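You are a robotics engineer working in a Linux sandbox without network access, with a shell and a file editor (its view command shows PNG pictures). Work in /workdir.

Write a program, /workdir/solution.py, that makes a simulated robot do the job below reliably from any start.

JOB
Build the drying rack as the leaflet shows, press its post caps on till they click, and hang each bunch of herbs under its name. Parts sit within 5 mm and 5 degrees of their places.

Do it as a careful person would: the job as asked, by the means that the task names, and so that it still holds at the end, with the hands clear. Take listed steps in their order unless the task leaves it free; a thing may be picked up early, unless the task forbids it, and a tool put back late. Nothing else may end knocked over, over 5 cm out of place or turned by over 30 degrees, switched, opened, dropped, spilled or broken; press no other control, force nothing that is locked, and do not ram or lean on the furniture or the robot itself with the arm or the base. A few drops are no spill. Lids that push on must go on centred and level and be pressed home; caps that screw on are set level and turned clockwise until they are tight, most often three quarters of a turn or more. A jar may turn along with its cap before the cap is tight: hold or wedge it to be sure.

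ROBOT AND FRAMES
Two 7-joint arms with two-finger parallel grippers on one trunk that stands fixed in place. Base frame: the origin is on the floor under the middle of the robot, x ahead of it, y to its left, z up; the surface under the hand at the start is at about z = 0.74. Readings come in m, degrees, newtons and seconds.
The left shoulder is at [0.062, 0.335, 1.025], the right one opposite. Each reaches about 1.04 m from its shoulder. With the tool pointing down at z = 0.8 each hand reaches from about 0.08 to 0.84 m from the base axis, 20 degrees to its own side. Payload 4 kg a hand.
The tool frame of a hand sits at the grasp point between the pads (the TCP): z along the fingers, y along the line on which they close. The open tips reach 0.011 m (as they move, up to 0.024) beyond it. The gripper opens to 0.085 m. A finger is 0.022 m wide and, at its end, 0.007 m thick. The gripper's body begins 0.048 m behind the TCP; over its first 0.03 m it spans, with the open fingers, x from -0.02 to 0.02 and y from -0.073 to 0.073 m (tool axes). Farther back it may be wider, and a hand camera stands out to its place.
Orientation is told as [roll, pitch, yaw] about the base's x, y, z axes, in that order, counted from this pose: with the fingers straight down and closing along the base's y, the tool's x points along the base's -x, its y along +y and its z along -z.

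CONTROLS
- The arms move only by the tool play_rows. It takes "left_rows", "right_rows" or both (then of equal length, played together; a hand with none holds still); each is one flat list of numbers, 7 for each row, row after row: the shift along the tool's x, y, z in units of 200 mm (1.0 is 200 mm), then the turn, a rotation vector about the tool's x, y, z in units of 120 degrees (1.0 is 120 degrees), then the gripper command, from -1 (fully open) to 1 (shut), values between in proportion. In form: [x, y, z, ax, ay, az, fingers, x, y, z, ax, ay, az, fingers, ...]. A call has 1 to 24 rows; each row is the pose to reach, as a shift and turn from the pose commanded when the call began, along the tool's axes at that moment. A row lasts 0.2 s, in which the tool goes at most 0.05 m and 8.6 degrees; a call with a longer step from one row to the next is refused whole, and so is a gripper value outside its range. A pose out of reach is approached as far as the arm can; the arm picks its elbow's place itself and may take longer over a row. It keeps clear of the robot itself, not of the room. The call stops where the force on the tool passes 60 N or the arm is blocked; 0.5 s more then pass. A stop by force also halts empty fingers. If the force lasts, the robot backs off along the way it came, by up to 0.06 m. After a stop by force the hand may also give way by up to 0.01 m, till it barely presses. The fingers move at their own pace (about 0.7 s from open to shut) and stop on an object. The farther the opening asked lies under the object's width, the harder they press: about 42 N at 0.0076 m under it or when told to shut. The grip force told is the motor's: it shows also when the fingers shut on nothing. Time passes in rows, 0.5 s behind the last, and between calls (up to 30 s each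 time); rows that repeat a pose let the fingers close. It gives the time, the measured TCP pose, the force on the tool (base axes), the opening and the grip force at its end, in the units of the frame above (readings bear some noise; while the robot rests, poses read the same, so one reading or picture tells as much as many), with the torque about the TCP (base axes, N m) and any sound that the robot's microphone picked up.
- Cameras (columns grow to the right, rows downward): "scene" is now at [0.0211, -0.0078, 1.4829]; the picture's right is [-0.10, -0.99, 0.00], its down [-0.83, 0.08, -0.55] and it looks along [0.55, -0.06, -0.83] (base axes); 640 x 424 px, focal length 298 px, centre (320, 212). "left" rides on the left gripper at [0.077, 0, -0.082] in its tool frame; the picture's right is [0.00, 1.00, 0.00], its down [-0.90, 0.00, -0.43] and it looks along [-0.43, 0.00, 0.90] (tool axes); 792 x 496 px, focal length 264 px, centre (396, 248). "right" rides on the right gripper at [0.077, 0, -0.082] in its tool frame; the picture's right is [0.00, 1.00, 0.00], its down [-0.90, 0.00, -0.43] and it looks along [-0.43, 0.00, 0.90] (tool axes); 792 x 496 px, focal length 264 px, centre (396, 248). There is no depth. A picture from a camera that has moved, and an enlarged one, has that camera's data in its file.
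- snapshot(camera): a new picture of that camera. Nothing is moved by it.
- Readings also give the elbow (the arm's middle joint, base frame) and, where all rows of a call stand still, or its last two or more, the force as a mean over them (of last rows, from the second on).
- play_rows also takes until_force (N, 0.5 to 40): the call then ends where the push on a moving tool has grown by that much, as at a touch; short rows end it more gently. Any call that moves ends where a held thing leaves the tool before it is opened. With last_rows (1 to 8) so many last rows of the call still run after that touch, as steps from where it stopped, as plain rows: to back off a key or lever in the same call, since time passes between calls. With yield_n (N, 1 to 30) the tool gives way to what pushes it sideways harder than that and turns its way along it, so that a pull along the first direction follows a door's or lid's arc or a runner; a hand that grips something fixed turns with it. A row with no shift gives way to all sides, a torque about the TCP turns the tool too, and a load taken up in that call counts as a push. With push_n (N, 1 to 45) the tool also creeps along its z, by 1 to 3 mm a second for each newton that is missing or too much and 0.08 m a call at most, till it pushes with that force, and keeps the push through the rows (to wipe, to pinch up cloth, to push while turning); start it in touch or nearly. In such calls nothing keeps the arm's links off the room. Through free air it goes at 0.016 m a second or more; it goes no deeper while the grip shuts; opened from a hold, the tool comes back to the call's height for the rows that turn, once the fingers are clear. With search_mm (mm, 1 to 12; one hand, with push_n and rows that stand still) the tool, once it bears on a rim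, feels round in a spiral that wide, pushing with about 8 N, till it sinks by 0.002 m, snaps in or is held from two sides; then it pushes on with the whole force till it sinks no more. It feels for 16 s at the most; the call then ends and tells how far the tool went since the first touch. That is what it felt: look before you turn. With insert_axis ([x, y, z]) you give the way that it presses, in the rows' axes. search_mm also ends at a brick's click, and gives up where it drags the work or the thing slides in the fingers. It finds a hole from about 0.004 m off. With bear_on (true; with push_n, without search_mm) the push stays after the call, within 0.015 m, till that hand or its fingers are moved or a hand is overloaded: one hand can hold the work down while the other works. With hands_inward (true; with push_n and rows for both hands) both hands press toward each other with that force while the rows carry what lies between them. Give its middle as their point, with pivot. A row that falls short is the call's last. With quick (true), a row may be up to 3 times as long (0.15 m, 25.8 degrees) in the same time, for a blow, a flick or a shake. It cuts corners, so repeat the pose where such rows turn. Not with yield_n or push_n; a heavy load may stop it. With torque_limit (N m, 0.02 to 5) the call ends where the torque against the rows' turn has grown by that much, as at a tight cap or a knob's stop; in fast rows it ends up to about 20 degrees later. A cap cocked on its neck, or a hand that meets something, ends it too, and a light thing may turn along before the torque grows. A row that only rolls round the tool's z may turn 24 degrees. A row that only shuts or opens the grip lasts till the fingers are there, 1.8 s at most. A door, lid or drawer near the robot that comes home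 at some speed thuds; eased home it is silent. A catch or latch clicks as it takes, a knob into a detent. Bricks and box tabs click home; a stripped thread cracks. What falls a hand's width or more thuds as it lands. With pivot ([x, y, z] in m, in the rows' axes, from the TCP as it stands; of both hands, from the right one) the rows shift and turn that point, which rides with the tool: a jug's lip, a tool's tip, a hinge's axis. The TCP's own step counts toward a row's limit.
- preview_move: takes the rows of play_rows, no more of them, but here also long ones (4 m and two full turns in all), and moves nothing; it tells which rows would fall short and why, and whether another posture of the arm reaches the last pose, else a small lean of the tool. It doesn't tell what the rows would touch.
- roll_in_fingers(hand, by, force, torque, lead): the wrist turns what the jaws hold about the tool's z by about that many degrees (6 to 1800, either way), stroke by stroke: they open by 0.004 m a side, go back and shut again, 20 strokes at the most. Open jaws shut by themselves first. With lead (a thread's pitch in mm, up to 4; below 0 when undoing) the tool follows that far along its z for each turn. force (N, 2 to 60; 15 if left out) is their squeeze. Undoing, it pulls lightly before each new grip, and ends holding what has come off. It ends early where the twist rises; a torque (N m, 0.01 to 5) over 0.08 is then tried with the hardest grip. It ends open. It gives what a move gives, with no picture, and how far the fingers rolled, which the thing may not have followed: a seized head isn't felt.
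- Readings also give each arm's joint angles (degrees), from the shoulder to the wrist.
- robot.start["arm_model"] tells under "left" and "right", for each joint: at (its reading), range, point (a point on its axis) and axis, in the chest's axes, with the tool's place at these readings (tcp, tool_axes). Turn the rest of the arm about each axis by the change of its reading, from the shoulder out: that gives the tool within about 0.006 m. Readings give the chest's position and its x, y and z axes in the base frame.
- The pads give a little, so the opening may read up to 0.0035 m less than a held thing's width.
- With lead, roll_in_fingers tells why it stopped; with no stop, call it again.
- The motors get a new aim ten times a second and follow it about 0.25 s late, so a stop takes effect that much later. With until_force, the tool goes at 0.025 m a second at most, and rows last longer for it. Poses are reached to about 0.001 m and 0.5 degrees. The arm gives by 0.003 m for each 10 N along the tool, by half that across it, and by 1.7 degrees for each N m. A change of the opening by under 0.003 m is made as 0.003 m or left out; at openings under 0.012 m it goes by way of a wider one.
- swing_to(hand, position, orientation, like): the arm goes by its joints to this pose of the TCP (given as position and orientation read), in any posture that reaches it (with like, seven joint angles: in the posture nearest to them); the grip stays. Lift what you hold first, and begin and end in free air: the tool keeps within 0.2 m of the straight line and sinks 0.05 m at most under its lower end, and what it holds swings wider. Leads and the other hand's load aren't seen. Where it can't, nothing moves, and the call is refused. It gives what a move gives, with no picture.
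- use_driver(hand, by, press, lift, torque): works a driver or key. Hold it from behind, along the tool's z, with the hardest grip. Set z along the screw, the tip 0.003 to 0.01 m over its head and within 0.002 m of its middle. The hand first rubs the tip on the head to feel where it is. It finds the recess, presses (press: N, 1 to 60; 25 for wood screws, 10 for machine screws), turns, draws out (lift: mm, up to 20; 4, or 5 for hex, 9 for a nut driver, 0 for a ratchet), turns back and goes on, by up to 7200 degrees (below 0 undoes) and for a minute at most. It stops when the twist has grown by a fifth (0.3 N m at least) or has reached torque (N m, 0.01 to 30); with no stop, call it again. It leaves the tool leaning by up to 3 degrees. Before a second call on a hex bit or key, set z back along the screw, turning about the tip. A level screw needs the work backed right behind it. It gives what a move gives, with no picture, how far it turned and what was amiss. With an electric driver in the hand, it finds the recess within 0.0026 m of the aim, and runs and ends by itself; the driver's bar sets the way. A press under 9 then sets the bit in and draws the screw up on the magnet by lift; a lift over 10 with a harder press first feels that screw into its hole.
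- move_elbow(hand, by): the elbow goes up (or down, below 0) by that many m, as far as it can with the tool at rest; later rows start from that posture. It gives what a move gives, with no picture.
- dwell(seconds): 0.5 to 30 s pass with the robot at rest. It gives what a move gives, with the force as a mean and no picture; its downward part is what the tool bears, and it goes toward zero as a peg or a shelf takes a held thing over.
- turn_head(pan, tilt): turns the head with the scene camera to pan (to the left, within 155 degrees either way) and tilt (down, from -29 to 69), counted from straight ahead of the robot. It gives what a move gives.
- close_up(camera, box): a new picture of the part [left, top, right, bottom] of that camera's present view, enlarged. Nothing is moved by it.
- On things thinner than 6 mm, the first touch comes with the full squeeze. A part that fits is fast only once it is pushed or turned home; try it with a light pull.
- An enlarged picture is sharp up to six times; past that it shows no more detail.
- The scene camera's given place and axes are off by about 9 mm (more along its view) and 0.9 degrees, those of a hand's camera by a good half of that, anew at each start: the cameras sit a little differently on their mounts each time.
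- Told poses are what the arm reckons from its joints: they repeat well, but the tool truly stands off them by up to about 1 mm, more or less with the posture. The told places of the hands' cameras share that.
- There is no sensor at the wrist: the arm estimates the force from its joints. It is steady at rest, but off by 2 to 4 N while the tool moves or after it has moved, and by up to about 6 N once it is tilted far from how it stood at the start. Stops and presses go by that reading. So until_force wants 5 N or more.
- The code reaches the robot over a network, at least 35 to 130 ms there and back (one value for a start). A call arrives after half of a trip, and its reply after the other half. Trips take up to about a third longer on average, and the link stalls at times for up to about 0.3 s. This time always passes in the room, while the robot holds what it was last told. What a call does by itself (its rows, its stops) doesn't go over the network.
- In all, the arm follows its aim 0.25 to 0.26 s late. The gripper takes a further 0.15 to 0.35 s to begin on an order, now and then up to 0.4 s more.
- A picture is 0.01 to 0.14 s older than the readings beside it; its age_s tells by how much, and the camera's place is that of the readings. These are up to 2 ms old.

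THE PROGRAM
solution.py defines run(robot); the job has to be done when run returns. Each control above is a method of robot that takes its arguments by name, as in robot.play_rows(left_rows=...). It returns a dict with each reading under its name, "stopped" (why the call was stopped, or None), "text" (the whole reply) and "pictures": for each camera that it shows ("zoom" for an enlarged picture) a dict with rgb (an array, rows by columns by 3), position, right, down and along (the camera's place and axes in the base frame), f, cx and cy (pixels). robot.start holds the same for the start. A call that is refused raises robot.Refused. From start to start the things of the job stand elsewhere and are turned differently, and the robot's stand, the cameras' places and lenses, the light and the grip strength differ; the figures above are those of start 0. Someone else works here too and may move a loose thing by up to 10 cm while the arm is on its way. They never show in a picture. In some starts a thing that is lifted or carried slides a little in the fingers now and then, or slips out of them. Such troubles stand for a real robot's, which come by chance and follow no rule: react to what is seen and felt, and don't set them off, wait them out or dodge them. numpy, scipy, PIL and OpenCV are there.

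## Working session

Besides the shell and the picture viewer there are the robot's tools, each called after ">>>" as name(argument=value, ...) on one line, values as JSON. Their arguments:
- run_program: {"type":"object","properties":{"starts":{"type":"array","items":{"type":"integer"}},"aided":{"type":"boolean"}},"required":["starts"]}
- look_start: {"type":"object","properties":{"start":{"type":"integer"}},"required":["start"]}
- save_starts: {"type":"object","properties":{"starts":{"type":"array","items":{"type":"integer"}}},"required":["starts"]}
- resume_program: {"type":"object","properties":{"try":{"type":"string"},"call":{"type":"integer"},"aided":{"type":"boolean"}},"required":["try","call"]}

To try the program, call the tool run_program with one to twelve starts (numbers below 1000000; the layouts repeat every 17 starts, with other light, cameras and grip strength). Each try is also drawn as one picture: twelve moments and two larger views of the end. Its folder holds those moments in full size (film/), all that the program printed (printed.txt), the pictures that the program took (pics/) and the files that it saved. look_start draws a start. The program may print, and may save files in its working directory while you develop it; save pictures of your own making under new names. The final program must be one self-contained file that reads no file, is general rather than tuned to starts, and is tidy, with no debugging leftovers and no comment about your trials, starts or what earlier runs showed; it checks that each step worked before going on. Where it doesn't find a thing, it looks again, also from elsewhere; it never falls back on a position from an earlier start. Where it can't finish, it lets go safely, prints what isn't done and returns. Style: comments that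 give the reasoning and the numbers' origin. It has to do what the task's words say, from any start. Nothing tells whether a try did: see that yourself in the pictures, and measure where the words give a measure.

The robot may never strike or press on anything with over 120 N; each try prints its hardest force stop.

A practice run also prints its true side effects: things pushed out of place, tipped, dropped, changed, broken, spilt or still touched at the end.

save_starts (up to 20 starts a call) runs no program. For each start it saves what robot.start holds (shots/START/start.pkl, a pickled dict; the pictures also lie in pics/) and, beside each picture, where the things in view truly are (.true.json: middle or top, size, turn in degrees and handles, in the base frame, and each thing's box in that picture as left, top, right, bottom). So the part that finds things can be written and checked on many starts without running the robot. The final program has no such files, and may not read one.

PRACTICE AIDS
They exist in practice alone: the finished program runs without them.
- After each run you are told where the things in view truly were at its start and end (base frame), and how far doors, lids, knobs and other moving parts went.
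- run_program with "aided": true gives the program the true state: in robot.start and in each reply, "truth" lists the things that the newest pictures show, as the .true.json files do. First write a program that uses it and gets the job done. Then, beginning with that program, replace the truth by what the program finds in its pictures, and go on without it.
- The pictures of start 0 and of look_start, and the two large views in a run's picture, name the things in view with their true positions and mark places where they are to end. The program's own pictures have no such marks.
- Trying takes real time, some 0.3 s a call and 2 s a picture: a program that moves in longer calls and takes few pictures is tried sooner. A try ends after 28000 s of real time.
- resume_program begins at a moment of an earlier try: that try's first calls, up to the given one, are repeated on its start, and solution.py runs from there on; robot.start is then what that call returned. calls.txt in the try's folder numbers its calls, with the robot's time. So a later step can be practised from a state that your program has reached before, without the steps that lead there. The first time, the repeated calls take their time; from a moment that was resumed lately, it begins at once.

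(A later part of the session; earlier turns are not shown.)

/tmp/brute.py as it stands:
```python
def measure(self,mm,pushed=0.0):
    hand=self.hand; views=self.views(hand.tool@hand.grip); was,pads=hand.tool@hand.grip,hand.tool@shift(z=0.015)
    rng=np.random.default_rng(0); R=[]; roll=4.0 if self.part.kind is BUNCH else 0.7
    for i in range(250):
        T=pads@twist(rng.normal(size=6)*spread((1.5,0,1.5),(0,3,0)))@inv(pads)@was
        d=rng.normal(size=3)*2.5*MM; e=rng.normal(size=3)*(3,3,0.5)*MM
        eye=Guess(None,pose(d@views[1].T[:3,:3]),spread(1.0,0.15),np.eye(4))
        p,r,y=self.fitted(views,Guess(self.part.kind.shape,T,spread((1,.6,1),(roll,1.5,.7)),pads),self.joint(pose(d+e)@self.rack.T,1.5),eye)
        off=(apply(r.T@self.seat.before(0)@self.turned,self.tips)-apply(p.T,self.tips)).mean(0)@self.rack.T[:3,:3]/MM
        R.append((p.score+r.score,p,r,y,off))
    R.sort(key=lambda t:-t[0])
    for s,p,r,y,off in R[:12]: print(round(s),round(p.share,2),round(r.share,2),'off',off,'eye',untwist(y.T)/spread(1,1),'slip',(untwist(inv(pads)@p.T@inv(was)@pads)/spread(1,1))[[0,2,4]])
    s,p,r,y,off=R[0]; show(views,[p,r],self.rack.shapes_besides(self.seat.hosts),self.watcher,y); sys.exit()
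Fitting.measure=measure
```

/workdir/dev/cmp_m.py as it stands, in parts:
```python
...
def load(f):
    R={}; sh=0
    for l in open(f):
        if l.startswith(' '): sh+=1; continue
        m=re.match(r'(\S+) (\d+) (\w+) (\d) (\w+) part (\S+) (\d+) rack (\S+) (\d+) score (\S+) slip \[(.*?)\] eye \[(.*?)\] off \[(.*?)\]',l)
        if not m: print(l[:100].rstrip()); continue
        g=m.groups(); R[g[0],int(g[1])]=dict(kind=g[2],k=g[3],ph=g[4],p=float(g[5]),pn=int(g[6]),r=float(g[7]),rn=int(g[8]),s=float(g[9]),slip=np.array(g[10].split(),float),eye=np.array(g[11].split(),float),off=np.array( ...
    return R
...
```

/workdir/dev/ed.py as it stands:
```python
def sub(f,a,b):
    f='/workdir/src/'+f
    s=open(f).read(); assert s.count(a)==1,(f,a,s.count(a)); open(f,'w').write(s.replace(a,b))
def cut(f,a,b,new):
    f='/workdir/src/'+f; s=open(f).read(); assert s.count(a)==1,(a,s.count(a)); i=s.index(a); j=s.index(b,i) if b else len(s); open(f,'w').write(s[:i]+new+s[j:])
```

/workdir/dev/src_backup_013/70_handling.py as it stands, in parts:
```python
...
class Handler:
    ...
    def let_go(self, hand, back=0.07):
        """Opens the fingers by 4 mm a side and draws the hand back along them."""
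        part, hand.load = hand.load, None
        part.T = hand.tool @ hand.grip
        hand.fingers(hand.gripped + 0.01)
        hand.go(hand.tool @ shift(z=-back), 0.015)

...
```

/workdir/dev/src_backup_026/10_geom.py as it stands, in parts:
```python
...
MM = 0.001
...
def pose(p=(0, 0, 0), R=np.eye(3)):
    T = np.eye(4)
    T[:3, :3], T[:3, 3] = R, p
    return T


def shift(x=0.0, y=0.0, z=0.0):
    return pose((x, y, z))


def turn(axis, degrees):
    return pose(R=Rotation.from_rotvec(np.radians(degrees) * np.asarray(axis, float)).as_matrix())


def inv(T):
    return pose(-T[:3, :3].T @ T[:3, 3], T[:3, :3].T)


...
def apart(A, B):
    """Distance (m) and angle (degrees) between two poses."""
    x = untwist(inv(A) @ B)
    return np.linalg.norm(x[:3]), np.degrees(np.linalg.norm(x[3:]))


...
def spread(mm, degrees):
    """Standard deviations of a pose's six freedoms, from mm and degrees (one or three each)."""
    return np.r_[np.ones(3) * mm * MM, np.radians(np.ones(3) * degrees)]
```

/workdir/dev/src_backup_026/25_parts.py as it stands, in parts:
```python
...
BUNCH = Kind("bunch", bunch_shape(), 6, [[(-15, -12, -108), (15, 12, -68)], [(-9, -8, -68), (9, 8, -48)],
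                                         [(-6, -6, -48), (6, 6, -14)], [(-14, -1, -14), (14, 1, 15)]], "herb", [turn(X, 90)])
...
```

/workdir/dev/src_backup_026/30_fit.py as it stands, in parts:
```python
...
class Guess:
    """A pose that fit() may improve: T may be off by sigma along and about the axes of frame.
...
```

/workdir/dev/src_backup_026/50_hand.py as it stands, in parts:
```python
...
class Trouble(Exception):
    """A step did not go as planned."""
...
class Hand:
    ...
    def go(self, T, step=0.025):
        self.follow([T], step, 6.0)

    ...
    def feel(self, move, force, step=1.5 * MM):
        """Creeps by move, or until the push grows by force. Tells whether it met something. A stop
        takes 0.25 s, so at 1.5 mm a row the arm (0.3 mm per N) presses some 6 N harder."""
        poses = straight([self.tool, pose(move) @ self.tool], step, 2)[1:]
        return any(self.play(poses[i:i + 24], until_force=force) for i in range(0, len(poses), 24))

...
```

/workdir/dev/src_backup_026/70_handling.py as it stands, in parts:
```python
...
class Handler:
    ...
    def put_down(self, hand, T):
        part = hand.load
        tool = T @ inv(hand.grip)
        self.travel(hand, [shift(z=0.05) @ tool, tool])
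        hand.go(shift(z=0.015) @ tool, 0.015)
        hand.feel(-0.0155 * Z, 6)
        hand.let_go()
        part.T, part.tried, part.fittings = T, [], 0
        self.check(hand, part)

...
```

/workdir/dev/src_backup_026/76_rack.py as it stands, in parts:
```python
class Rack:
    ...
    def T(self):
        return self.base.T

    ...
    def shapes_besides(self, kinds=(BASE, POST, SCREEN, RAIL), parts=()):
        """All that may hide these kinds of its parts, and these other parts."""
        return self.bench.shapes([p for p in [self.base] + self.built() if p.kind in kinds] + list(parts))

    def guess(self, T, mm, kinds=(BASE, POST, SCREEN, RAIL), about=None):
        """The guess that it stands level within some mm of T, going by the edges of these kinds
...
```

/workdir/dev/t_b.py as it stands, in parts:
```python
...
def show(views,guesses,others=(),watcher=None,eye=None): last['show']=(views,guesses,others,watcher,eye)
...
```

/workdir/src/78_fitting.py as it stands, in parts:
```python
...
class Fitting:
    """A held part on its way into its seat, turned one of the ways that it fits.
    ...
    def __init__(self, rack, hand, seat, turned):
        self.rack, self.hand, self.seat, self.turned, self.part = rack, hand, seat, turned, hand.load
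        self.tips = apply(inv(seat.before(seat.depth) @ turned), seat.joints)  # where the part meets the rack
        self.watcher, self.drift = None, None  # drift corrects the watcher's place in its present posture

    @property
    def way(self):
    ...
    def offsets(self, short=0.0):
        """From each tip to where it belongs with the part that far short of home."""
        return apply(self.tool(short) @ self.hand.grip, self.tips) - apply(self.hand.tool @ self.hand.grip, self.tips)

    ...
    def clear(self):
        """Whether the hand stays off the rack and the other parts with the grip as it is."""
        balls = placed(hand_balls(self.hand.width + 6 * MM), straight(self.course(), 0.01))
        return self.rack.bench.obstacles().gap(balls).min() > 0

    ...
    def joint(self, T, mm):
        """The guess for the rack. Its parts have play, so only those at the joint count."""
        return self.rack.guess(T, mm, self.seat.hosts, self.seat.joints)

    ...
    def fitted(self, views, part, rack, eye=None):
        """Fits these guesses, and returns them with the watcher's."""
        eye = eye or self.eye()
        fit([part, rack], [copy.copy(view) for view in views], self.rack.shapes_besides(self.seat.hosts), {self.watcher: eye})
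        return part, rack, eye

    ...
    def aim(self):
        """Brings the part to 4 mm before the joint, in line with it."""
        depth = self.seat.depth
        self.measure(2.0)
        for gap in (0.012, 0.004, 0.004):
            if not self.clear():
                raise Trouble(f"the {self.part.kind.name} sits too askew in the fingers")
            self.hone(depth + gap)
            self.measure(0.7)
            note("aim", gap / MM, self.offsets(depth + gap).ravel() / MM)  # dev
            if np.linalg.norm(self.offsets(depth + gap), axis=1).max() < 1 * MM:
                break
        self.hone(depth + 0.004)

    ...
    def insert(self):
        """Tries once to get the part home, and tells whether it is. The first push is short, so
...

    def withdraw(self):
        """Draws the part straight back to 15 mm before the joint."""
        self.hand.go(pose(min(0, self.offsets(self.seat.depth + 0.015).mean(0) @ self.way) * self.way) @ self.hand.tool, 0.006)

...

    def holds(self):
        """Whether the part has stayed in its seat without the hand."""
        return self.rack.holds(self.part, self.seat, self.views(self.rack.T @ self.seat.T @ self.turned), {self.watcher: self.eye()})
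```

```bash
cd /workdir && rm -f /tmp/b/*.txt; (nohup python3 dev/t_b.py /tmp/b/brute_a.txt /tmp/b/brute.py runs/026_start{71,72,73,75} > /tmp/b/a.log 2>&1 &) ; (nohup python3 dev/t_b.py /tmp/b/brute_b.txt /tmp/b/brute.py runs/026_start{80,82,83,84} > /tmp/b/b.log 2>&1 &) ; sleep 1; cat src/20_shape.py | head -70; sed -n 40,80p src/10_geom.py; cat dev/tail.py | head -80
```

```text
# ---------------------------------------------------------------- shapes of the parts

class Shape:
    """What a camera sees of a part: straight edges, outlines of round rods, and the boxes
    that hide them. It is built in mm and kept in m."""

    BEVEL = 0.6 * MM  # the wood's edges are eased by about this radius

    def __init__(self):
        self.boxes, self.lines, self.rods = [], [], []

    def solid(self, lo, hi):
        self.boxes.append(np.sort(np.array([lo, hi], float), axis=0) * MM)

    def line(self, a, b, n1=(0, 0, 0), n2=(0, 0, 0)):
        """An edge from a to b; n1 and n2 are the normals of the faces that meet in it."""
        self.lines.append([np.array(a, float) * MM, np.array(b, float) * MM, n1, n2])

    def box_edges(self, lo, hi, without=()):
        """A box's edges, without those on the faces named as (axis, 0 for low or 1 for high)."""
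        ends = np.sort(np.array([lo, hi], float), axis=0)
        for k in range(3):
            i, j = (k + 1) % 3, (k + 2) % 3
            for si, sj in itertools.product((0, 1), repeat=2):
                if (i, si) not in without and (j, sj) not in without:
                    a, b = ends.copy()
                    a[i] = b[i] = ends[si, i]
                    a[j] = b[j] = ends[sj, j]
                    self.line(a, b, (2 * si - 1) * np.eye(3)[i], (2 * sj - 1) * np.eye(3)[j])

    def box(self, lo, hi, without=()):
        self.solid(lo, hi)
        self.box_edges(lo, hi, without)

    def mouth(self, centre, u, v, normal):
        """The rim of a rectangular hole with the half sides u and v."""
        c, u, v = (np.array(w, float) for w in (centre, u, v))
        for a, b in ((u, v), (-u, v), (v, u), (-v, u)):
            self.line(c + a - b, c + a + b, normal, -unit(a))

    def collar(self, x, outer, hole, z0, z1, without=()):
        """A square block at x with an upright square hole."""
        o, h = outer / 2, hole / 2
        self.box_edges((x - o, -o, z0), (x + o, o, z1), without)
        for s in (-1, 1):
            self.solid((x - o, s * h, z0), (x + o, s * o, z1))
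            self.solid((x + s * h, -o, z0), (x + s * o, o, z1))
        self.mouth((x, 0, z1), h * X, h * Y, Z)

    def ring(self, centre, u, v, radius, pieces=16):
        t = np.linspace(0, 2 * np.pi, pieces + 1)[:, None]
        r = radius / np.cos(np.pi / pieces)  # the pieces touch the circle at their middles
        points = np.array(centre, float) + r * (np.cos(t) * u + np.sin(t) * v)
            self.line(a, b)

    def rod(self, a, b, radius, end_radius=None):
        self.rods.append(np.r_[a, b, radius, radius if end_radius is None else end_radius] * MM)

    def done(self):
        self.boxes = np.array(self.boxes).reshape(-1, 2, 3)
        self.lines = np.array(self.lines, float).reshape(-1, 4, 3)
        self.rods = np.array(self.rods).reshape(-1, 8)
        return self

    @staticmethod
    def joined(pieces):
        """One shape of several (shape, pose), none of them turned but by right angles."""
        s = Shape()
        for shape, T in pieces:
    return np.asarray(points, float) @ T[:3, :3].T + T[:3, 3]


def unit(v):
    v = np.asarray(v, float)
    return v / (np.linalg.norm(v, axis=-1, keepdims=True) + 1e-12)


def twist(x):
    """The pose of a shift x[:3] and a rotation vector x[3:] (radians)."""
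    return pose(x[:3], Rotation.from_rotvec(x[3:]).as_matrix())


def untwist(T):
    return np.r_[T[:3, 3], Rotation.from_matrix(T[:3, :3]).as_rotvec()]


def apart(A, B):
    """Distance (m) and angle (degrees) between two poses."""
    x = untwist(inv(A) @ B)
    return np.linalg.norm(x[:3]), np.degrees(np.linalg.norm(x[3:]))


def between(A, B, t):
    return A @ twist(t * untwist(inv(A) @ B))


def heading(v):
    return np.degrees(np.arctan2(v[1], v[0]))


def wrap(degrees):
    return (degrees + 180) % 360 - 180


def spread(mm, degrees):
    """Standard deviations of a pose's six freedoms, from mm and degrees (one or three each)."""
    return np.r_[np.ones(3) * mm * MM, np.radians(np.ones(3) * degrees)]


import time as _tm, traceback as _tb, json as _js
np.set_printoptions(suppress=True,precision=2,linewidth=200)
_L=[]; _S={'t':0,'pics':0,'base':0}; _F=open('notes.txt','w')
def note(*a):
    print(f'[{len(_L)+_S["base"]} {_S["t"]:.0f}s]',*[round(float(x),2) if isinstance(x,(float,np.floating)) else x for x in a],file=_F,flush=True)
    if a[0]=='TROUBLE':
        _S['troubles']=_S.get('troubles',0)+1
        if _S['troubles']>_CFG.get('troubles',5): raise _Stop()
class _Stop(Exception): pass
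def checkpoint(b):
    n=len(_L)+_S['base']; dump_state(b,f'state_{n}.pkl'); note('CHECKPOINT',len(b.rack.built()))
    if _CFG.get('stop') is not None and len(b.rack.built())>=_CFG['stop'] and b.bench.reserved: raise _Stop()
def _light(r):
    r=dict(r); r['pictures']={k:{a:b for a,b in p.items() if a!='rgb'} for k,p in r.get('pictures',{}).items()}; return r
class _Proxy:
    def __init__(s,robot): s._r=robot; s.start=robot.start; s.Refused=robot.Refused
    def __getattr__(s,name):
        def f(**kw):
            try: r=getattr(s._r,name)(**kw)
            except s.Refused as e:
                _L.append((name,kw,dict(refused=str(e)))); note('REFUSED',e); raise
            _S['t']=r.get('time',_S['t']); _S['pics']+=bool(r.get('pictures'))
            _L.append((name,kw,_light(r)))
            odd=[l for l in r.get('text','').split('\n') if not l.startswith(('left_','right_','time','chest','head pan','left joints','right joints','taken','stopped in row','stops so far')) and 'cx and cy' not in l] if 'time' in r else []
            if r.get('stopped') and 'as much as was asked' not in str(r['stopped']): odd.append(str(r['stopped']))
            if odd: note('REPLY',' | '.join(odd)[:300])
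            return r
        return f
_run=run
def run(robot):
    t0=_tm.time(); c0=_tm.process_time(); P=_Proxy(robot)
    try:
        if _CFG.get('resume'):
            b=load_state(_CFG['resume'],P); _S['base']=int(_CFG['resume'].split('_')[-1][:-4]); b.work(); b.stand_down()
        else: _run(P)
    except _Stop: pass
    except Exception: print(_tb.format_exc()[-150:]); note(_tb.format_exc())
    finally:
        _pk.dump((_light(robot.start),_L),open('log.pkl','wb'))
        print('real',round(_tm.time()-t0),'cpu',round(_tm.process_time()-c0),'calls',len(_L),_S)
def _overlay(v,items,others=()):
    im=np.clip(255*(v.smooth[:,:,::-1]/255)**0.8,0,255).astype(np.uint8).copy()
    for s,T,keep in items:
        e=Edges(v,s,T,1.5*MM,[o[:2] for o in items if o[1] is not T]+list(others),keep)
        if not len(e.uv): continue
        p,w=e.nearest(0*e.step,0.35*MM)
        for uv,ww in zip(e.uv,w): cv2.circle(im,tuple(int(round(c*16)) for c in uv),16,(0,255,0) if ww>.25 else (0,0,255),-1,cv2.LINE_AA,4)
    return im
def show(views,guesses,others=(),watcher=None,eye=None):
    t=_tm.process_time(); ims=[]
    for v in views:
        v=copy.copy(v)
        if v.camera is watcher: v.T=v.T@eye.T
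        ims.append(_overlay(v,[(g.shape,g.T,g.keep) for g in guesses],others))
    cv2.imwrite(f'fit_{len(_L)+_S["base"]:04d}.jpg',np.hstack(ims),[cv2.IMWRITE_JPEG_QUALITY,88])
```

```bash
cd /workdir && grep -h -o "heard[^,]*" runs/02[36]_start*/calls.txt | sort | uniq -c | sort -rn | head; python3 - <<'EOF'
import pickle,glob,collections
C=collections.Counter()
for f in sorted(glob.glob('/workdir/runs/02[036]_start*/log.pkl')):
    s,L=pickle.load(open(f,'rb'))
    for i,(n,kw,r) in enumerate(L):
        if r.get('heard'):
            C[str(r['heard'])]+=1
            if 'snap' not in str(r['heard']): print(f.split('/')[-2],i+1,n,r['heard'])
print(C)
EOF
```

```text
020_start22 604 swing_to pop
020_start24 741 play_rows thud
026_start71 568 play_rows pop, pop
026_start71 611 play_rows thud, thud
026_start71 612 play_rows thud
026_start71 613 play_rows thud
026_start84 664 swing_to thud
Counter({'snap': 42, 'thud': 4, 'pop': 1, 'pop, pop': 1, 'thud, thud': 1})
```

```bash
cd /workdir && grep -E "^\[(49[0-9]|5[0-6][0-9]) " runs/026_start71/notes.txt | grep -E "measure|TROUBLE|reach|CHECK" | cut -c1-200; python3 - <<'EOF'
import sys,glob,numpy as np
sys.path.insert(0,'/workdir/dev'); from cmp_m import load
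import collections
S=collections.defaultdict(list)
for f in glob.glob('/tmp/m/old*.txt'):
    for k,v in load(f).items():
        if not (k[0].endswith('71') and k[1]>520): S[v['kind'],v['k']].append((v['pn'],v['p']))
for k,v in sorted(S.items()): v=np.array(v); print(k,len(v),np.percentile(v[:,0],(0,5,50)),np.percentile(v[:,1],(0,5,50)))
EOF
grep " bunch " /tmp/m/old71.txt | cut -c1-170
```

```text
[490 845s] TROUBLE the bunch is not where it lay
[490 845s] CHECKPOINT 11
[501 861s] CHECKPOINT 11
[501 861s] TROUBLE the right arm finds no way
[501 861s] CHECKPOINT 11
[501 861s] TROUBLE the right arm finds no way
[501 861s] CHECKPOINT 11
[507 878s] CHECKPOINT 11
[515 889s] CHECKPOINT 11
[524 906s] measure 2 0.64 0.5 266 [-0.14  0.03  0.66  1.85  0.57 -0.2 ] [ 2.6   0.77 -1.   -0.22  0.03 -0.41] [-0.31  1.26  0.64]
[528 910s] measure 2 0.61 0.51 327 [-0.13 -0.08 -0.63 -2.31 -1.56  0.11] [ 0.64 -0.06 -0.61 -0.01 -0.01  0.05] [-0.55  1.45  0.81]
[533 916s] measure 2 0.63 0.48 337 [-0.08  0.04 -0.65  0.78 -0.47 -0.11] [ 1.1   8.16  0.57 -0.08  0.02 -0.26] [-0.61  1.44  0.91]
[533 916s] reach 12.0 21.72 [21.16 -4.94 -0.35]
[536 919s] measure 2 0.69 0.43 283 [ 0.04  0.    0.9   0.91  1.88 -0.09] [-2.8   5.8   0.53  0.15  0.07  0.37] [-0.41  1.42  0.86]
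[539 922s] measure 2 0.65 0.46 330 [ 0.2  -0.01 -0.2  -2.02 -0.02  0.19] [ 0.57 -1.09  0.25 -0.03 -0.02 -0.04] [-0.21  1.5   0.87]
[544 927s] measure 2 0.69 0.55 397 [-0.08 -0.09 -1.8   1.28 13.4   0.04] [-0.32 -1.43  2.12 -0.31  0.   -0.36] [0.11 1.51 0.88]
[544 927s] reach 12.0 18.83 [18.59 -3.06  0.11]
[547 931s] measure 2 0.68 0.5 336 [-0.12 -0.05 -0.45  0.58  4.52 -0.22] [-0.13 -1.66 -1.4   0.4   0.    0.38] [0.3  1.62 0.91]
[551 935s] measure 2 0.64 0.59 375 [ 4.59  0.5  -4.8   1.99  2.97 -0.16] [ 0.72 -4.27  0.64 -0.05 -0.1  -0.16] [0.93 2.32 1.14]
[554 938s] measure 2 0.56 0.63 320 [ 2.49 -0.14  4.62  0.45 14.2   0.65] [ 0.05  0.81  2.5  -0.25  0.06 -0.03] [1.85 2.07 1.07]
[557 941s] measure 2 0.53 0.62 240 [ 3.96  0.56 -2.09  4.53  7.6   0.58] [ 0.46  3.78  0.99  0.01 -0.04  0.55] [1.88 1.73 1.07]
[562 947s] measure 2 0.5 0.55 356 [ 0.43  0.    0.56 -3.02 18.63 -1.08] [ 2.59  1.72 -1.78  0.09  0.03 -0.49] [1.73 1.68 1.08]
[562 947s] reach 12.0 25.29 [ 23.59 -11.19  -0.37]
[565 950s] measure 2 0.62 0.49 266 [ -2.91  -0.5    0.11 -10.86  10.91  -1.02] [ 2.08 -0.97 -0.31  0.05 -0.01  0.67] [1.83 1.81 1.15]
[566 952s] TROUBLE the bunch sits too askew in the fingers
[566 952s] CHECKPOINT 11
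('bunch', '2') 187 [ 81.  100.6 138. ] [0.59 0.64 0.72]
('cap', '2') 54 [39. 44. 60.] [0.62   0.6665 0.74  ]
('key', '2') 165 [100.  111.6 176. ] [0.58 0.69 0.78]
('post', '2') 70 [146.   150.45 178.  ] [0.75 0.82 0.91]
('rail', '2') 37 [460.  478.4 588. ] [0.71  0.728 0.78 ]
('screen', '2') 80 [175.   258.65 345.5 ] [0.59  0.65  0.755]
026_start71 524 bunch 2 F part 0.64 129 rack 0.5 266 score 37 slip [-0.1  0.   0.7  1.9  0.6 -0.2] eye [-0.3  1.3  0.6] off [ 1.8 60.1 -0.6] 1.7 
026_start71 528 bunch 2 meas part 0.61 151 rack 0.51 327 score 44 slip [-0.1 -0.1 -0.6 -2.3 -1.6  0.1] eye [-0.6  1.5  0.8] off [-0.2 31.6 -0.5] 1.4 
026_start71 533 bunch 2 push part 0.63 161 rack 0.48 337 score 47 slip [-0.1  0.  -0.7  0.8 -0.5 -0.1] eye [-0.6  1.4  0.9] off [ 0.7 21.7 -0.3] 1.8 
026_start71 536 bunch 2 reac part 0.69 146 rack 0.43 283 score 33 slip [ 0.   0.   0.9  0.9  1.9 -0.1] eye [-0.4  1.4  0.9] off [-0.9 39.7  0.7] 1.4 
026_start71 539 bunch 2 meas part 0.65 146 rack 0.46 330 score 33 slip [ 0.2 -0.  -0.2 -2.  -0.   0.2] eye [-0.2  1.5  0.9] off [ 0.  31.6  0.7] 1.4 
026_start71 544 bunch 2 push part 0.69 152 rack 0.55 397 score 63 slip [-0.1 -0.1 -1.8  1.3 13.4  0. ] eye [0.1 1.5 0.9] off [-0.6 18.8  0.2] 1.8 
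026_start71 547 bunch 2 reac part 0.68 152 rack 0.5 336 score 56 slip [-0.1 -0.  -0.5  0.6  4.5 -0.2] eye [0.3 1.6 0.9] off [-0.9 34.9  1.5] 1.4 
026_start71 551 bunch 2 meas part 0.64 162 rack 0.59 375 score 77 slip [ 4.6  0.5 -4.8  2.   3.  -0.2] eye [0.9 2.3 1.1] off [-0.6 31.1 -5.2] 1.4 
026_start71 554 bunch 2 aim part 0.56 170 rack 0.63 320 score 59 slip [ 2.5 -0.1  4.6  0.5 14.2  0.6] eye [1.8 2.1 1.1] off [ 0.2 28.3  3.8] 1.5 
026_start71 557 bunch 2 aim part 0.53 158 rack 0.62 240 score 48 slip [ 4.   0.6 -2.1  4.5  7.6  0.6] eye [1.9 1.7 1.1] off [-2.2 30.9 -3.8] 1.4 
026_start71 562 bunch 2 push part 0.5 152 rack 0.55 356 score 42 slip [ 0.4  0.   0.6 -3.  18.6 -1.1] eye [1.7 1.7 1.1] off [ 6.5 25.3 -0.3] 1.7 
026_start71 565 bunch 2 reac part 0.62 40 rack 0.49 266 score 29 slip [ -2.9  -0.5   0.1 -10.9  10.9  -1. ] eye [1.8 1.8 1.2] off [15.7 41.8  3.3] 1.2 
```

```bash
cd /workdir && python3 - <<'EOF'
import sys
sys.path.insert(0,'/workdir/dev'); from ed import sub, cut
f='src/78_fitting.py'
sub(f,'''        self.watcher, self.drift = None, None  # drift corrects the watcher's place in its present posture
''','''        self.watcher, self.drift = None, None  # drift corrects the watcher's place in its present posture
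        self.first_grip = hand.grip
''')
sub(f,'''            if not self.clear():
                raise Trouble(f"the {self.part.kind.name} sits too askew in the fingers")
''','''            if not self.clear() or apart(self.first_grip, self.hand.grip)[1] > 25:
                raise Trouble(f"the {self.part.kind.name} sits too askew in the fingers")
''')
cut(f,'    def withdraw(self):','    def holds(self):','''    def withdraw(self, move):
        """Draws the part straight back by as much as this move goes back."""
        self.hand.go(pose(min(0, move @ self.way) * self.way) @ self.hand.tool, 0.006)

    def complete(self):
        """Gets the part home and lets it go. After a miss it is drawn back to 15 mm before the joint.
        A hand that gives up goes back as far as it came, since its measures can't be trusted then."""
        hand, start = self.hand, self.hand.tool
        try:
            for _ in range(4):
                if self.insert():
                    break
                self.withdraw(self.offsets(self.seat.depth + 0.015).mean(0))
            else:
                raise Trouble(f"{self.seat.name} won't go home")
        except Trouble:
            if not hand.emptied:
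                self.withdraw((start - hand.tool)[:3, 3])
            raise
        if self.part.kind is BUNCH:
            hand.go(shift(z=-self.seat.drop) @ hand.tool, 0.004)
        hand.let_go()

''')
f='src/70_handling.py'
sub(f,'''        hand.go(shift(z=0.015) @ tool, 0.015)
        hand.feel(-0.0155 * Z, 6)
''','''        if not hand.feel(-0.035 * Z, 9, 3.5 * MM):  # it may have slid lower in the fingers
            hand.feel(-0.0155 * Z, 6)
''')
EOF
cat dev/ed.py; sed -n '/def withdraw/,$p' src/78_fitting.py; wc -l /tmp/b/*.txt
```

```text
def sub(f,a,b):
    f='/workdir/src/'+f
    s=open(f).read(); assert s.count(a)==1,(f,a,s.count(a)); open(f,'w').write(s.replace(a,b))
def cut(f,a,b,new):
    f='/workdir/src/'+f; s=open(f).read(); assert s.count(a)==1,(a,s.count(a)); i=s.index(a); j=s.index(b,i) if b else len(s); open(f,'w').write(s[:i]+new+s[j:])
    def withdraw(self):
        """Draws the part straight back to 15 mm before the joint."""
        self.hand.go(pose(min(0, self.offsets(self.seat.depth + 0.015).mean(0) @ self.way) * self.way) @ self.hand.tool, 0.006)

    def complete(self):
        """Gets the part home and lets it go. After a try that fails it is drawn back."""
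        for _ in range(4):
            try:
                home = self.insert()
            except Trouble:
                if not self.hand.emptied:
                    self.withdraw()
                raise
            if home:
                if self.part.kind is BUNCH:
                    self.hand.go(shift(z=-self.seat.drop) @ self.hand.tool, 0.004)
                return self.hand.let_go()
            self.withdraw()
        raise Trouble(f"{self.seat.name} won't go home")

    def holds(self):
        """Whether the part has stayed in its seat without the hand."""
        return self.rack.holds(self.part, self.seat, self.views(self.rack.T @ self.seat.T @ self.turned), {self.watcher: self.eye()})


  3 /tmp/b/brute_a.txt
  3 /tmp/b/brute_b.txt
  6 totalTraceback (most recent call last):
  File "<stdin>", line 4, in <module>
  File "/workdir/dev/ed.py", line 3, in sub
    s=open(f).read(); assert s.count(a)==1,(f,a,s.count(a)); open(f,'w').write(s.replace(a,b))
      ~~~~^^^
FileNotFoundError: [Errno 2] No such file or directory: '/workdir/src/src/78_fitting.py'
```

```bash
cd /workdir && python3 - <<'EOF'
import sys
sys.path.insert(0,'/workdir/dev'); from ed import sub, cut
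f='78_fitting.py'
sub(f,'''        self.watcher, self.drift = None, None  # drift corrects the watcher's place in its present posture
''','''        self.watcher, self.drift = None, None  # drift corrects the watcher's place in its present posture
        self.first_grip = hand.grip
''')
sub(f,'''            if not self.clear():
                raise Trouble(f"the {self.part.kind.name} sits too askew in the fingers")
''','''            if not self.clear() or apart(self.first_grip, self.hand.grip)[1] > 25:
                raise Trouble(f"the {self.part.kind.name} sits too askew in the fingers")
''')
cut(f,'    def withdraw(self):','    def holds(self):','''    def withdraw(self, move):
        """Draws the part straight back by as much as this move goes back."""
        self.hand.go(pose(min(0, move @ self.way) * self.way) @ self.hand.tool, 0.006)

    def complete(self):
        """Gets the part home and lets it go. After a miss it is drawn back to 15 mm before the joint.
        A hand that gives up goes back as far as it came, since its measures can't be trusted then."""
        hand, start = self.hand, self.hand.tool
        try:
            for _ in range(4):
                if self.insert():
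                    break
                self.withdraw(self.offsets(self.seat.depth + 0.015).mean(0))
            else:
                raise Trouble(f"{self.seat.name} won't go home")
        except Trouble:
            if not hand.emptied:
                self.withdraw((start - hand.tool)[:3, 3])
            raise
        if self.part.kind is BUNCH:
            hand.go(shift(z=-self.seat.drop) @ hand.tool, 0.004)
        hand.let_go()

''')
f='70_handling.py'
sub(f,'''        hand.go(shift(z=0.015) @ tool, 0.015)
        hand.feel(-0.0155 * Z, 6)
''','''        if not hand.feel(-0.035 * Z, 9, 3.5 * MM):  # it may have slid lower in the fingers
            hand.feel(-0.0155 * Z, 6)
''')
EOF
sed -n '/def withdraw/,$p' src/78_fitting.py; cat /tmp/b/*.txt; cat src/45_clear.py
```

```text
    def withdraw(self, move):
        """Draws the part straight back by as much as this move goes back."""
        self.hand.go(pose(min(0, move @ self.way) * self.way) @ self.hand.tool, 0.006)

    def complete(self):
        """Gets the part home and lets it go. After a miss it is drawn back to 15 mm before the joint.
        A hand that gives up goes back as far as it came, since its measures can't be trusted then."""
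        hand, start = self.hand, self.hand.tool
        try:
            for _ in range(4):
                if self.insert():
                    break
                self.withdraw(self.offsets(self.seat.depth + 0.015).mean(0))
            else:
                raise Trouble(f"{self.seat.name} won't go home")
        except Trouble:
            if not hand.emptied:
                self.withdraw((start - hand.tool)[:3, 3])
            raise
        if self.part.kind is BUNCH:
            hand.go(shift(z=-self.seat.drop) @ hand.tool, 0.004)
        hand.let_go()

    def holds(self):
        """Whether the part has stayed in its seat without the hand."""
        return self.rack.holds(self.part, self.seat, self.views(self.rack.T @ self.seat.T @ self.turned), {self.watcher: self.eye()})


026_start71 65 post 0.95 150 0.47 80 65.8 6.5 -2.2 -5.3 -69.9 0.4 1.7 0.7 -0.1 0.3 0.1 0.1 0.1 0.3 0.2 -0.0 0.1 11.8 # 
026_start71 102 post 0.95 157 0.70 60 63.0 13.4 0.4 0.2 -71.2 0.3 1.3 -0.1 -0.2 0.1 0.1 0.2 -0.0 0.1 0.2 -0.1 0.2 11.4 # 
026_start71 140 key 0.79 175 0.76 340 46.2 81.1 -0.1 84.1 -3.7 -0.5 1.1 0.7 -0.1 0.4 0.1 0.9 0.2 -1.7 -0.4 1.0 0.8 17.7 # 
026_start71 172 key 0.75 183 0.80 328 47.1 105.6 0.6 81.5 1.1 2.7 0.4 0.7 0.0 -0.1 -0.1 -0.2 0.2 0.3 -0.6 2.8 -0.3 17.7 # 
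026_start80 90 post 0.93 216 0.66 164 82.1 22.4 -0.5 -1.8 -68.9 -1.4 1.1 -0.6 0.2 0.4 -0.0 -0.3 -0.3 0.2 -0.1 0.3 0.0 14.9 # 
026_start80 123 post 0.98 161 0.64 92 66.9 16.9 -0.1 -0.2 -70.8 0.1 1.1 -0.2 0.1 -0.0 0.0 -0.0 -0.3 0.4 -0.3 0.1 0.1 12.3 # 
026_start80 154 key 0.76 185 0.75 357 49.5 98.3 0.6 85.1 -0.1 1.2 -0.7 0.3 0.1 0.3 -0.1 0.2 0.0 -0.6 -0.1 0.3 0.2 18.4 # 
026_start80 183 key 0.88 182 0.80 305 54.4 99.5 0.4 83.1 -1.8 0.4 0.8 -0.9 0.3 0.3 -0.1 0.9 0.2 -1.4 -0.7 0.5 0.9 17.0 # 
# ---------------------------------------------------------------- keeping clear

def hand_balls(opening):
    """A gripper with its camera and wrist as balls (x, y, z, radius) in the tool frame."""
    y, z = opening / 2 / MM, tip_reach(opening) / MM
    balls = [(0, 0, -92, 42), (0, 0, -130, 47), (0, 0, -175, 50), (0, 0, -220, 50), (0, 0, -265, 52),
             (77, 0, -90, 24), (50, 0, -112, 26), (-45, 0, -100, 22)]
    for s in (-1, 1):
        balls += [(x, s * (y + 3.8), z - back, 3.8) for x in (-7.2, 0, 7.2) for back in (3.8, 13, 22, 31)]
        balls += [(x, s * (y + 9.7), z - back, 3.8) for x in (-3.5, 3.5) for back in (8.5, 17, 26, 34)]
        balls += [(0, s * (y + 14), z - 47, 14), (60, s * 25, -155, 33), (0, s * 22, -68, 22)]
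        balls += [(x, s * (0.6 * y + 34), -62, 15) for x in (-6, 6)]
    return np.array(balls) * MM


def placed(balls, poses):
    """Balls given in a frame, for each of that frame's poses."""
    poses = np.reshape(poses, (-1, 4, 4))
    centres = balls[:, :3] @ poses[:, :3, :3].transpose(0, 2, 1) + poses[:, None, :3, 3]
    return np.concatenate([centres, np.broadcast_to(balls[:, 3:], centres.shape[:2] + (1,))], axis=2)


def behind(balls, points, eye):
    """Which points the balls hide from eye."""
    far, near = np.linalg.norm(points - eye, axis=1), np.linalg.norm(balls[:, :3] - eye, axis=1)
    cone = np.sqrt(np.maximum(0, 1 - (balls[:, 3] / near) ** 2)).astype(np.float32)
    cosines = unit(points - eye).astype(np.float32) @ unit(balls[:, :3] - eye).T.astype(np.float32)
    return ((cosines > cone) & (far[:, None] > near)).any(1)


class Obstacles:
    """What a hand must keep clear of: things as (boxes, pose), and balls."""

    FAR = 0.04  # wider gaps are not told apart

    def __init__(self, things, balls):
        boxes = [(apply(T, box.mean(0)), T[:3, :3], np.ptp(box, axis=0) / 2, 0) for some, T in things for box in some]
        boxes += [(ball[:3], np.eye(3), np.zeros(3), ball[3]) for ball in balls]
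        self.centres, self.axes, self.halves, self.radii = map(np.array, zip(*boxes))
        self.sizes = np.linalg.norm(self.halves, axis=1) + self.radii

    def gap(self, balls):
        """The least gap for each set of balls (sets, balls, 4)."""
        flat = balls.reshape(-1, 4)
        b, o = np.nonzero(cdist(flat[:, :3], self.centres) < flat[:, 3:] + self.sizes + self.FAR)
        local = np.einsum("ni,nij->nj", flat[b, :3] - self.centres[o], self.axes[o])
        gaps = np.linalg.norm(np.maximum(np.abs(local) - self.halves[o], 0), axis=1) - flat[b, 3] - self.radii[o]
        least = np.full(len(balls), self.FAR)
        np.minimum.at(least, b // balls.shape[1], gaps)
        return least
```

```bash
cd /workdir && cat > /tmp/b/g.py <<'EOF'
P=dict(n=20,s=2.5,margin=3,rounds=3,pen=2.0,eye=1.0,rk=1.5); P.update(eval('dict(%s)'%os.environ.get('P','')))
def measure(self, mm, pushed=0.0):
    hand = self.hand
    views = self.views(hand.tool @ hand.grip)
    was, pads = hand.tool @ hand.grip, hand.tool @ shift(z=0.015)
    roll = 4.0 if self.part.kind is BUNCH else 0.7
    rng=np.random.default_rng(0)
    def held(T, slid=0.8, turned=1.0):
        return Guess(self.part.kind.shape, T, spread((slid, 0.6, slid), (roll, turned, 0.7)), pads)
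    def worth(g):
        return g[0].score+g[1].score-0.5*np.sum((g[2].T[:3,3]/MM/P['pen'])**2)
    def better(new, old):
        new, old = (sum(guess.score for guess in guesses) for guesses in (new, old))
        return new > old + 1 + 0.1 * abs(old)
    best = self.fitted(views, held(was), self.joint(self.rack.T, mm))
    for moved in np.arange(0, pushed + 4 * MM, 5 * MM):
        other = self.fitted(views, held(was), self.joint(pose(moved * self.way) @ self.rack.T, 4.0))
        best = other if better(other[1:2], best[1:2]) else best
    slips = [turn(Y, angle) for angle in (0, 5, -5, 10, -10, 15, -15, 20, -20)]+ [pose(way * 6 * MM) for way in (-X, -Z, X, Z)]
    for _ in range(P['rounds']):
        for slip in slips:
            other = self.fitted(views, held(pads @ slip @ inv(pads) @ was, 2.0, 2.5), self.joint(best[1].T, mm),Guess(None,best[2].T,spread(.3,.03),np.eye(4)))
            best = other if better(other[:1], best[:1]) and worth(other)>worth(best) else best
        before=best
        for move in rng.normal(size=(P['n'],3))*P['s']*MM:
            eye = Guess(None, pose(move @ views[1].T[:3, :3]) @ best[2].T, spread(P['eye'], 0.15), np.eye(4))
            other = self.fitted(views, held(best[0].T), self.joint(pose(move) @ best[1].T, P['rk']), eye)
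            if worth(other)>worth(best)+P['margin']: best=other
        if best is before: break
    part, rack, eye = self.fitted(views, held(best[0].T), self.joint(best[1].T, 1.0),Guess(None,best[2].T,spread(.3,.03),np.eye(4)))
    show(views, [part, rack], self.rack.shapes_besides(self.seat.hosts), self.watcher, eye)
Fitting.measure=measure
EOF
cat > dev/cmp_b.py <<'EOF'
"""cmp_b.py [-v] name...: compares /tmp/b/name*.txt with the best-scoring result of all methods"""
import sys,glob,numpy as np
def load(p):
    R={}
    for f in glob.glob(f'/tmp/b/{p}_*.txt'):
        for l in open(f):
            w=l.split('#')[0].split(); v=np.array(w[3:],float)
            R[w[0],int(w[1])]=dict(kind=w[2],p=v[0],r=v[2],s=v[4]+v[5],off=v[6:9],eye=v[9:15],slip=v[15:21],t=v[21])
    return R
v='-v' in sys.argv; names=[a for a in sys.argv[1:] if a!='-v']; B=load('brute')
def across(k,d): return np.linalg.norm(d[[0,2]] if k in('key','bunch') else d[:2])
for n in names:
    R=load(n); K=[k for k in R if k in B]
    e=np.array([across(R[k]['kind'],R[k]['off']-B[k]['off']) for k in K]); ds=np.array([R[k]['s']-B[k]['s'] for k in K])
    print(n,len(K),'err>1,1.5,2.5:',[(int((e>t).sum())) for t in (1,1.5,2.5)],'mean',e.mean().round(2),'ds',ds.mean().round(1),'ds<-15',int((ds<-15).sum()),'t',np.mean([R[k]['t'] for k in K]).round(1))
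    if v:
        for k,x in zip(K,e):
            if x>1.3: a,b=R[k],B[k]; print('  ',k[0][-2:],k[1],a['kind'],a['p'],a['r'],round(a['s']),'| brute',b['p'],b['r'],round(b['s']),'d',(a['off']-b['off']).round(1),'eye',a['eye'][:3],b['eye'][:3],'slip',a['slip'][[0,2,4]],b['slip'][[0,2,4]])
EOF
sleep 560; wc -l /tmp/b/*.txt
```

```text
   46 /tmp/b/brute_a.txt
   45 /tmp/b/brute_b.txt
   91 total
```

```bash
cd /workdir && sleep 570; wc -l /tmp/b/*.txt
```

```text
   63 /tmp/b/brute_a.txt
   68 /tmp/b/brute_b.txt
  131 total
```

```bash
cd /workdir && while pgrep -f t_b.py >/dev/null; do sleep 5; done; wc -l /tmp/b/*.txt; cat /tmp/b/*.log
```

```text
   63 /tmp/b/brute_a.txt
   68 /tmp/b/brute_b.txt
  131 total
```

```bash
cd /workdir && cat > dev/b.sh <<'EOF'
# b.sh name method.py : both halves of the benchmark
rm -f /tmp/b/$1_?.txt
python3 dev/t_b.py /tmp/b/$1_a.txt $2 runs/026_start{71,72,73,75} &
python3 dev/t_b.py /tmp/b/$1_b.txt $2 runs/026_start{80,82,83,84}; wait
EOF
cat dev/src_backup_026/78_fitting.py > /tmp/b/old.py
bash dev/b.sh old /tmp/b/old.py; bash dev/b.sh cur -; python3 dev/cmp_b.py -v old cur
```

```text
old 131 err>1,1.5,2.5: [32, 17, 7] mean 0.82 ds -8.6 ds<-15 19 t 1.7
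   80 216 screen 0.94 0.84 207 | brute 0.92 0.87 210 d [-0.7 -1.5  0.1] eye [-0.7 -0.8  0.1] [-1.4 -1.5  0.2] slip [-0.  0. -0.] [ 0.3  0.2 -0. ]
   80 334 screen 0.75 0.84 115 | brute 0.77 0.83 120 d [ 0.9 -1.  -0.2] eye [-1.   0.3 -1.5] [-3.1 -0.5 -1.8] slip [ 0.2 -0.4 -0. ] [-0.7  0.1 -0.1]
   80 536 bunch 0.7 0.8 110 | brute 0.69 0.78 130 d [-0.1  1.4 -1.7] eye [-0.1 -0.9 -0.1] [-1.1 -1.   1.9] slip [0.  2.7 2.3] [-1.4  3.5  0. ]
   82 195 screen 0.65 0.71 78 | brute 0.66 0.67 87 d [ 2.2 -1.9 -0.1] eye [-0.6 -0.5 -0.9] [-2.   0.3 -1. ] slip [ 0.1 -0.2  0. ] [ 0.2  0.1 -0. ]
   82 276 key 0.82 0.83 94 | brute 0.77 0.9 105 d [-0.8  0.8  1.1] eye [ 1.  -0.1  1.2] [ 0.6 -1.2  2.8] slip [ 0.9 -1.1 -0. ] [ 1.3 -1.5 -0.6]
   83 200 screen 0.69 0.72 79 | brute 0.7 0.73 84 d [ 1.6 -1.2 -0.3] eye [-0.9 -0.1 -1.6] [-1.9  0.1 -2.4] slip [-0.1 -0.8  0.2] [-0.1 -0.8  0.1]
   83 349 screen 0.59 0.72 58 | brute 0.65 0.75 82 d [-1.3  1.2 -0.8] eye [-1.7 -0.  -1.3] [-4.5  1.1 -4.1] slip [ 0.1  0.6 -0.1] [ 0.3  1.5 -0. ]
   83 654 bunch 0.64 0.8 184 | brute 0.65 0.83 192 d [-1.   0.2 -1.2] eye [1.8 0.3 0.1] [2.6 0.2 0.2] slip [-0.3  4.9  2.2] [-1.5  4.3  1.3]
   84 128 key 0.79 0.73 123 | brute 0.82 0.75 124 d [-1.3  0.1  0.3] eye [1.6 0.4 2. ] [2.  0.  2.4] slip [ 0.4  0.2 -0.4] [ 0.1  0.5 -0.7]
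   84 197 screen 0.79 0.72 114 | brute 0.8 0.72 121 d [ 1.4 -1.6  0. ] eye [-0.3 -0.5 -1.3] [-1.1 -1.5 -1.6] slip [ 0.3 -0.   0. ] [ 0.4  0.1 -0.1]
   71 172 key 0.75 0.79 144 | brute 0.75 0.8 153 d [-1.6  0.2  0.1] eye [1.2 1.1 0. ] [2.7 0.4 0.7] slip [ 0.3 -0.5  3. ] [-0.2  0.3  2.8]
   71 206 screen 0.91 0.72 151 | brute 0.92 0.77 160 d [-0.3 -1.4  0.2] eye [-1.4 -0.9 -0.8] [-1.6 -1.7 -0.8] slip [ 0.5 -0.  -0.3] [ 0.3  0.  -0.2]
   71 242 key 0.77 0.82 110 | brute 0.82 0.87 132 d [ 0.2 -3.9  2.4] eye [-0.3 -0.   1.5] [2.6 1.3 2.8] slip [ 8.  -4.  -0.3] [ 9.2 -5.8  0. ]
   71 524 bunch 0.64 0.5 37 | brute 0.73 0.79 112 d [ 0.5  1.9 -5.8] eye [-0.3  1.3  0.6] [ 2.5 -1.4  2.7] slip [-0.1  0.7  0.6] [-1.6  4.3 -0. ]
   72 202 screen 0.73 0.78 107 | brute 0.74 0.78 115 d [ 2.6 -2.3 -0.2] eye [-0.5  0.5 -1.3] [-1.1  2.  -1.7] slip [-0.3 -0.4  0.1] [-0.1 -0.2 -0.1]
   72 474 bunch 0.78 0.7 98 | brute 0.76 0.77 125 d [ 0.4 -0.1 -1.3] eye [-0.8 -0.  -0. ] [-2.1  0.5 -0.8] slip [-0.7  0.8 -0.6] [-1.   1.1 -1.2]
   72 505 bunch 0.73 0.88 137 | brute 0.75 0.89 144 d [-0.4  0.8  1.3] eye [ 0.9 -0.1  0.4] [ 3.3 -0.3  1.2] slip [ 1.1 -0.1 -0.9] [-0.8  0.3  1.9]
   72 575 bunch 0.65 0.78 129 | brute 0.72 0.79 136 d [-1.2  0.6  3. ] eye [ 0.7  0.5 -0.2] [ 1.1  2.7 -1.6] slip [-5.   2.9 -0.9] [-1.2  3.8  2.4]
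   72 623 bunch 0.64 0.77 128 | brute 0.69 0.84 146 d [ 5.1 -0.2 -0.1] eye [-1.2 -1.7 -2.9] [ 0.6 -0.5  1.2] slip [-3.7  2.1  3.1] [-3.4  2.7  1.1]
   72 677 bunch 0.7 0.54 67 | brute 0.78 0.66 101 d [ 6.5 -0.1  0.5] eye [-0.6 -0.4 -0.1] [2.4 0.7 3.6] slip [-0.6  0.6 -2.2] [-0.5  0.7 -2. ]
   75 165 key 0.81 0.73 125 | brute 0.75 0.73 135 d [ 1.1 -1.1 -0.7] eye [ 0.3 -0.1  0. ] [-0.2  0.1  1.3] slip [ 0.4  0.  -0.1] [-0.3  0.3  0.4]
   75 198 screen 0.73 0.71 122 | brute 0.73 0.74 129 d [ 2.  -2.4 -0.1] eye [ 0.5 -0.4 -0.4] [ 0.2 -2.5 -0.4] slip [ 0.5 -0.4 -0.1] [ 0.6  0.1 -0.1]
   75 345 screen 0.93 0.76 140 | brute 0.95 0.74 147 d [ 1.4 -1.4  0.1] eye [ 0.2 -0.  -0.6] [-1.1 -1.  -2.6] slip [-0.2  0.1 -0.1] [2.4 0.2 0.1]
   75 692 bunch 0.7 0.71 140 | brute 0.74 0.84 176 d [0.  0.5 1.6] eye [0.3 1.4 2.1] [-0.4  0.7  2.7] slip [-0.7  3.6  2.1] [-0.7  3.   1.5]
cur 131 err>1,1.5,2.5: [31, 14, 5] mean 0.72 ds -6.7 ds<-15 10 t 2.3
   71 172 key 0.75 0.79 144 | brute 0.75 0.8 153 d [-1.6  0.2  0.1] eye [1.2 1.1 0. ] [2.7 0.4 0.7] slip [ 0.3 -0.5  3. ] [-0.2  0.3  2.8]
   71 206 screen 0.91 0.72 151 | brute 0.92 0.77 160 d [-0.3 -1.4  0.2] eye [-1.4 -0.9 -0.8] [-1.6 -1.7 -0.8] slip [ 0.5 -0.  -0.3] [ 0.3  0.  -0.2]
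   71 242 key 0.77 0.82 110 | brute 0.82 0.87 132 d [ 0.2 -3.9  2.4] eye [-0.3 -0.   1.5] [2.6 1.3 2.8] slip [ 8.  -4.  -0.3] [ 9.2 -5.8  0. ]
   72 202 screen 0.73 0.78 107 | brute 0.74 0.78 115 d [ 2.6 -2.3 -0.2] eye [-0.5  0.5 -1.3] [-1.1  2.  -1.7] slip [-0.3 -0.4  0.1] [-0.1 -0.2 -0.1]
   72 505 bunch 0.73 0.88 137 | brute 0.75 0.89 144 d [-0.4  0.8  1.3] eye [ 0.9 -0.1  0.4] [ 3.3 -0.3  1.2] slip [ 1.1 -0.1 -0.9] [-0.8  0.3  1.9]
   72 575 bunch 0.65 0.78 129 | brute 0.72 0.79 136 d [-1.2  0.6  3. ] eye [ 0.7  0.5 -0.2] [ 1.1  2.7 -1.6] slip [-5.   2.9 -0.9] [-1.2  3.8  2.4]
   72 623 bunch 0.61 0.77 125 | brute 0.69 0.84 146 d [ 4.  -0.5 -4. ] eye [-0.3 -5.2 -2.1] [ 0.6 -0.5  1.2] slip [-3.1  1.8  2.6] [-3.4  2.7  1.1]
   73 489 cap 0.73 0.73 50 | brute 0.77 0.69 52 d [0.1 1.5 1. ] eye [-3.4 -0.6 -1.6] [-2.1 -0.4  1.1] slip [ 0.3 -0.6  0.1] [-0.6 -0.7 -4.6]
   75 165 key 0.81 0.73 125 | brute 0.75 0.73 135 d [ 1.1 -1.1 -0.7] eye [ 0.3 -0.1  0. ] [-0.2  0.1  1.3] slip [ 0.4  0.  -0.1] [-0.3  0.3  0.4]
   75 198 screen 0.73 0.71 122 | brute 0.73 0.74 129 d [ 2.  -2.4 -0.1] eye [ 0.5 -0.4 -0.4] [ 0.2 -2.5 -0.4] slip [ 0.5 -0.4 -0.1] [ 0.6  0.1 -0.1]
   75 345 screen 0.93 0.76 140 | brute 0.95 0.74 147 d [ 1.4 -1.4  0.1] eye [ 0.2 -0.  -0.6] [-1.1 -1.  -2.6] slip [-0.2  0.1 -0.1] [2.4 0.2 0.1]
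   80 216 screen 0.94 0.84 207 | brute 0.92 0.87 210 d [-0.7 -1.5  0.1] eye [-0.7 -0.8  0.1] [-1.4 -1.5  0.2] slip [-0.  0. -0.] [ 0.3  0.2 -0. ]
   80 334 screen 0.75 0.84 115 | brute 0.77 0.83 120 d [ 0.9 -1.  -0.2] eye [-1.   0.3 -1.5] [-3.1 -0.5 -1.8] slip [ 0.2 -0.4 -0. ] [-0.7  0.1 -0.1]
   80 536 bunch 0.7 0.8 110 | brute 0.69 0.78 130 d [-0.1  1.4 -1.7] eye [-0.1 -0.9 -0.1] [-1.1 -1.   1.9] slip [0.  2.7 2.3] [-1.4  3.5  0. ]
   82 195 screen 0.66 0.59 82 | brute 0.66 0.67 87 d [ 2.5 -3.7  0.4] eye [-1.4  0.6 -2.2] [-2.   0.3 -1. ] slip [0.2 0.1 0. ] [ 0.2  0.1 -0. ]
   82 276 key 0.82 0.83 94 | brute 0.77 0.9 105 d [-0.8  0.8  1.1] eye [ 1.  -0.1  1.2] [ 0.6 -1.2  2.8] slip [ 0.9 -1.1 -0. ] [ 1.3 -1.5 -0.6]
   83 200 screen 0.69 0.72 79 | brute 0.7 0.73 84 d [ 1.6 -1.2 -0.3] eye [-0.9 -0.1 -1.6] [-1.9  0.1 -2.4] slip [-0.1 -0.8  0.2] [-0.1 -0.8  0.1]
   83 654 bunch 0.64 0.8 184 | brute 0.65 0.83 192 d [-1.   0.2 -1.2] eye [1.8 0.3 0.1] [2.6 0.2 0.2] slip [-0.3  4.9  2.2] [-1.5  4.3  1.3]
   84 128 key 0.79 0.73 123 | brute 0.82 0.75 124 d [-1.3  0.1  0.3] eye [1.6 0.4 2. ] [2.  0.  2.4] slip [ 0.4  0.2 -0.4] [ 0.1  0.5 -0.7]
   84 197 screen 0.79 0.72 114 | brute 0.8 0.72 121 d [ 1.4 -1.6  0. ] eye [-0.3 -0.5 -1.3] [-1.1 -1.5 -1.6] slip [ 0.3 -0.   0. ] [ 0.4  0.1 -0.1]
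```

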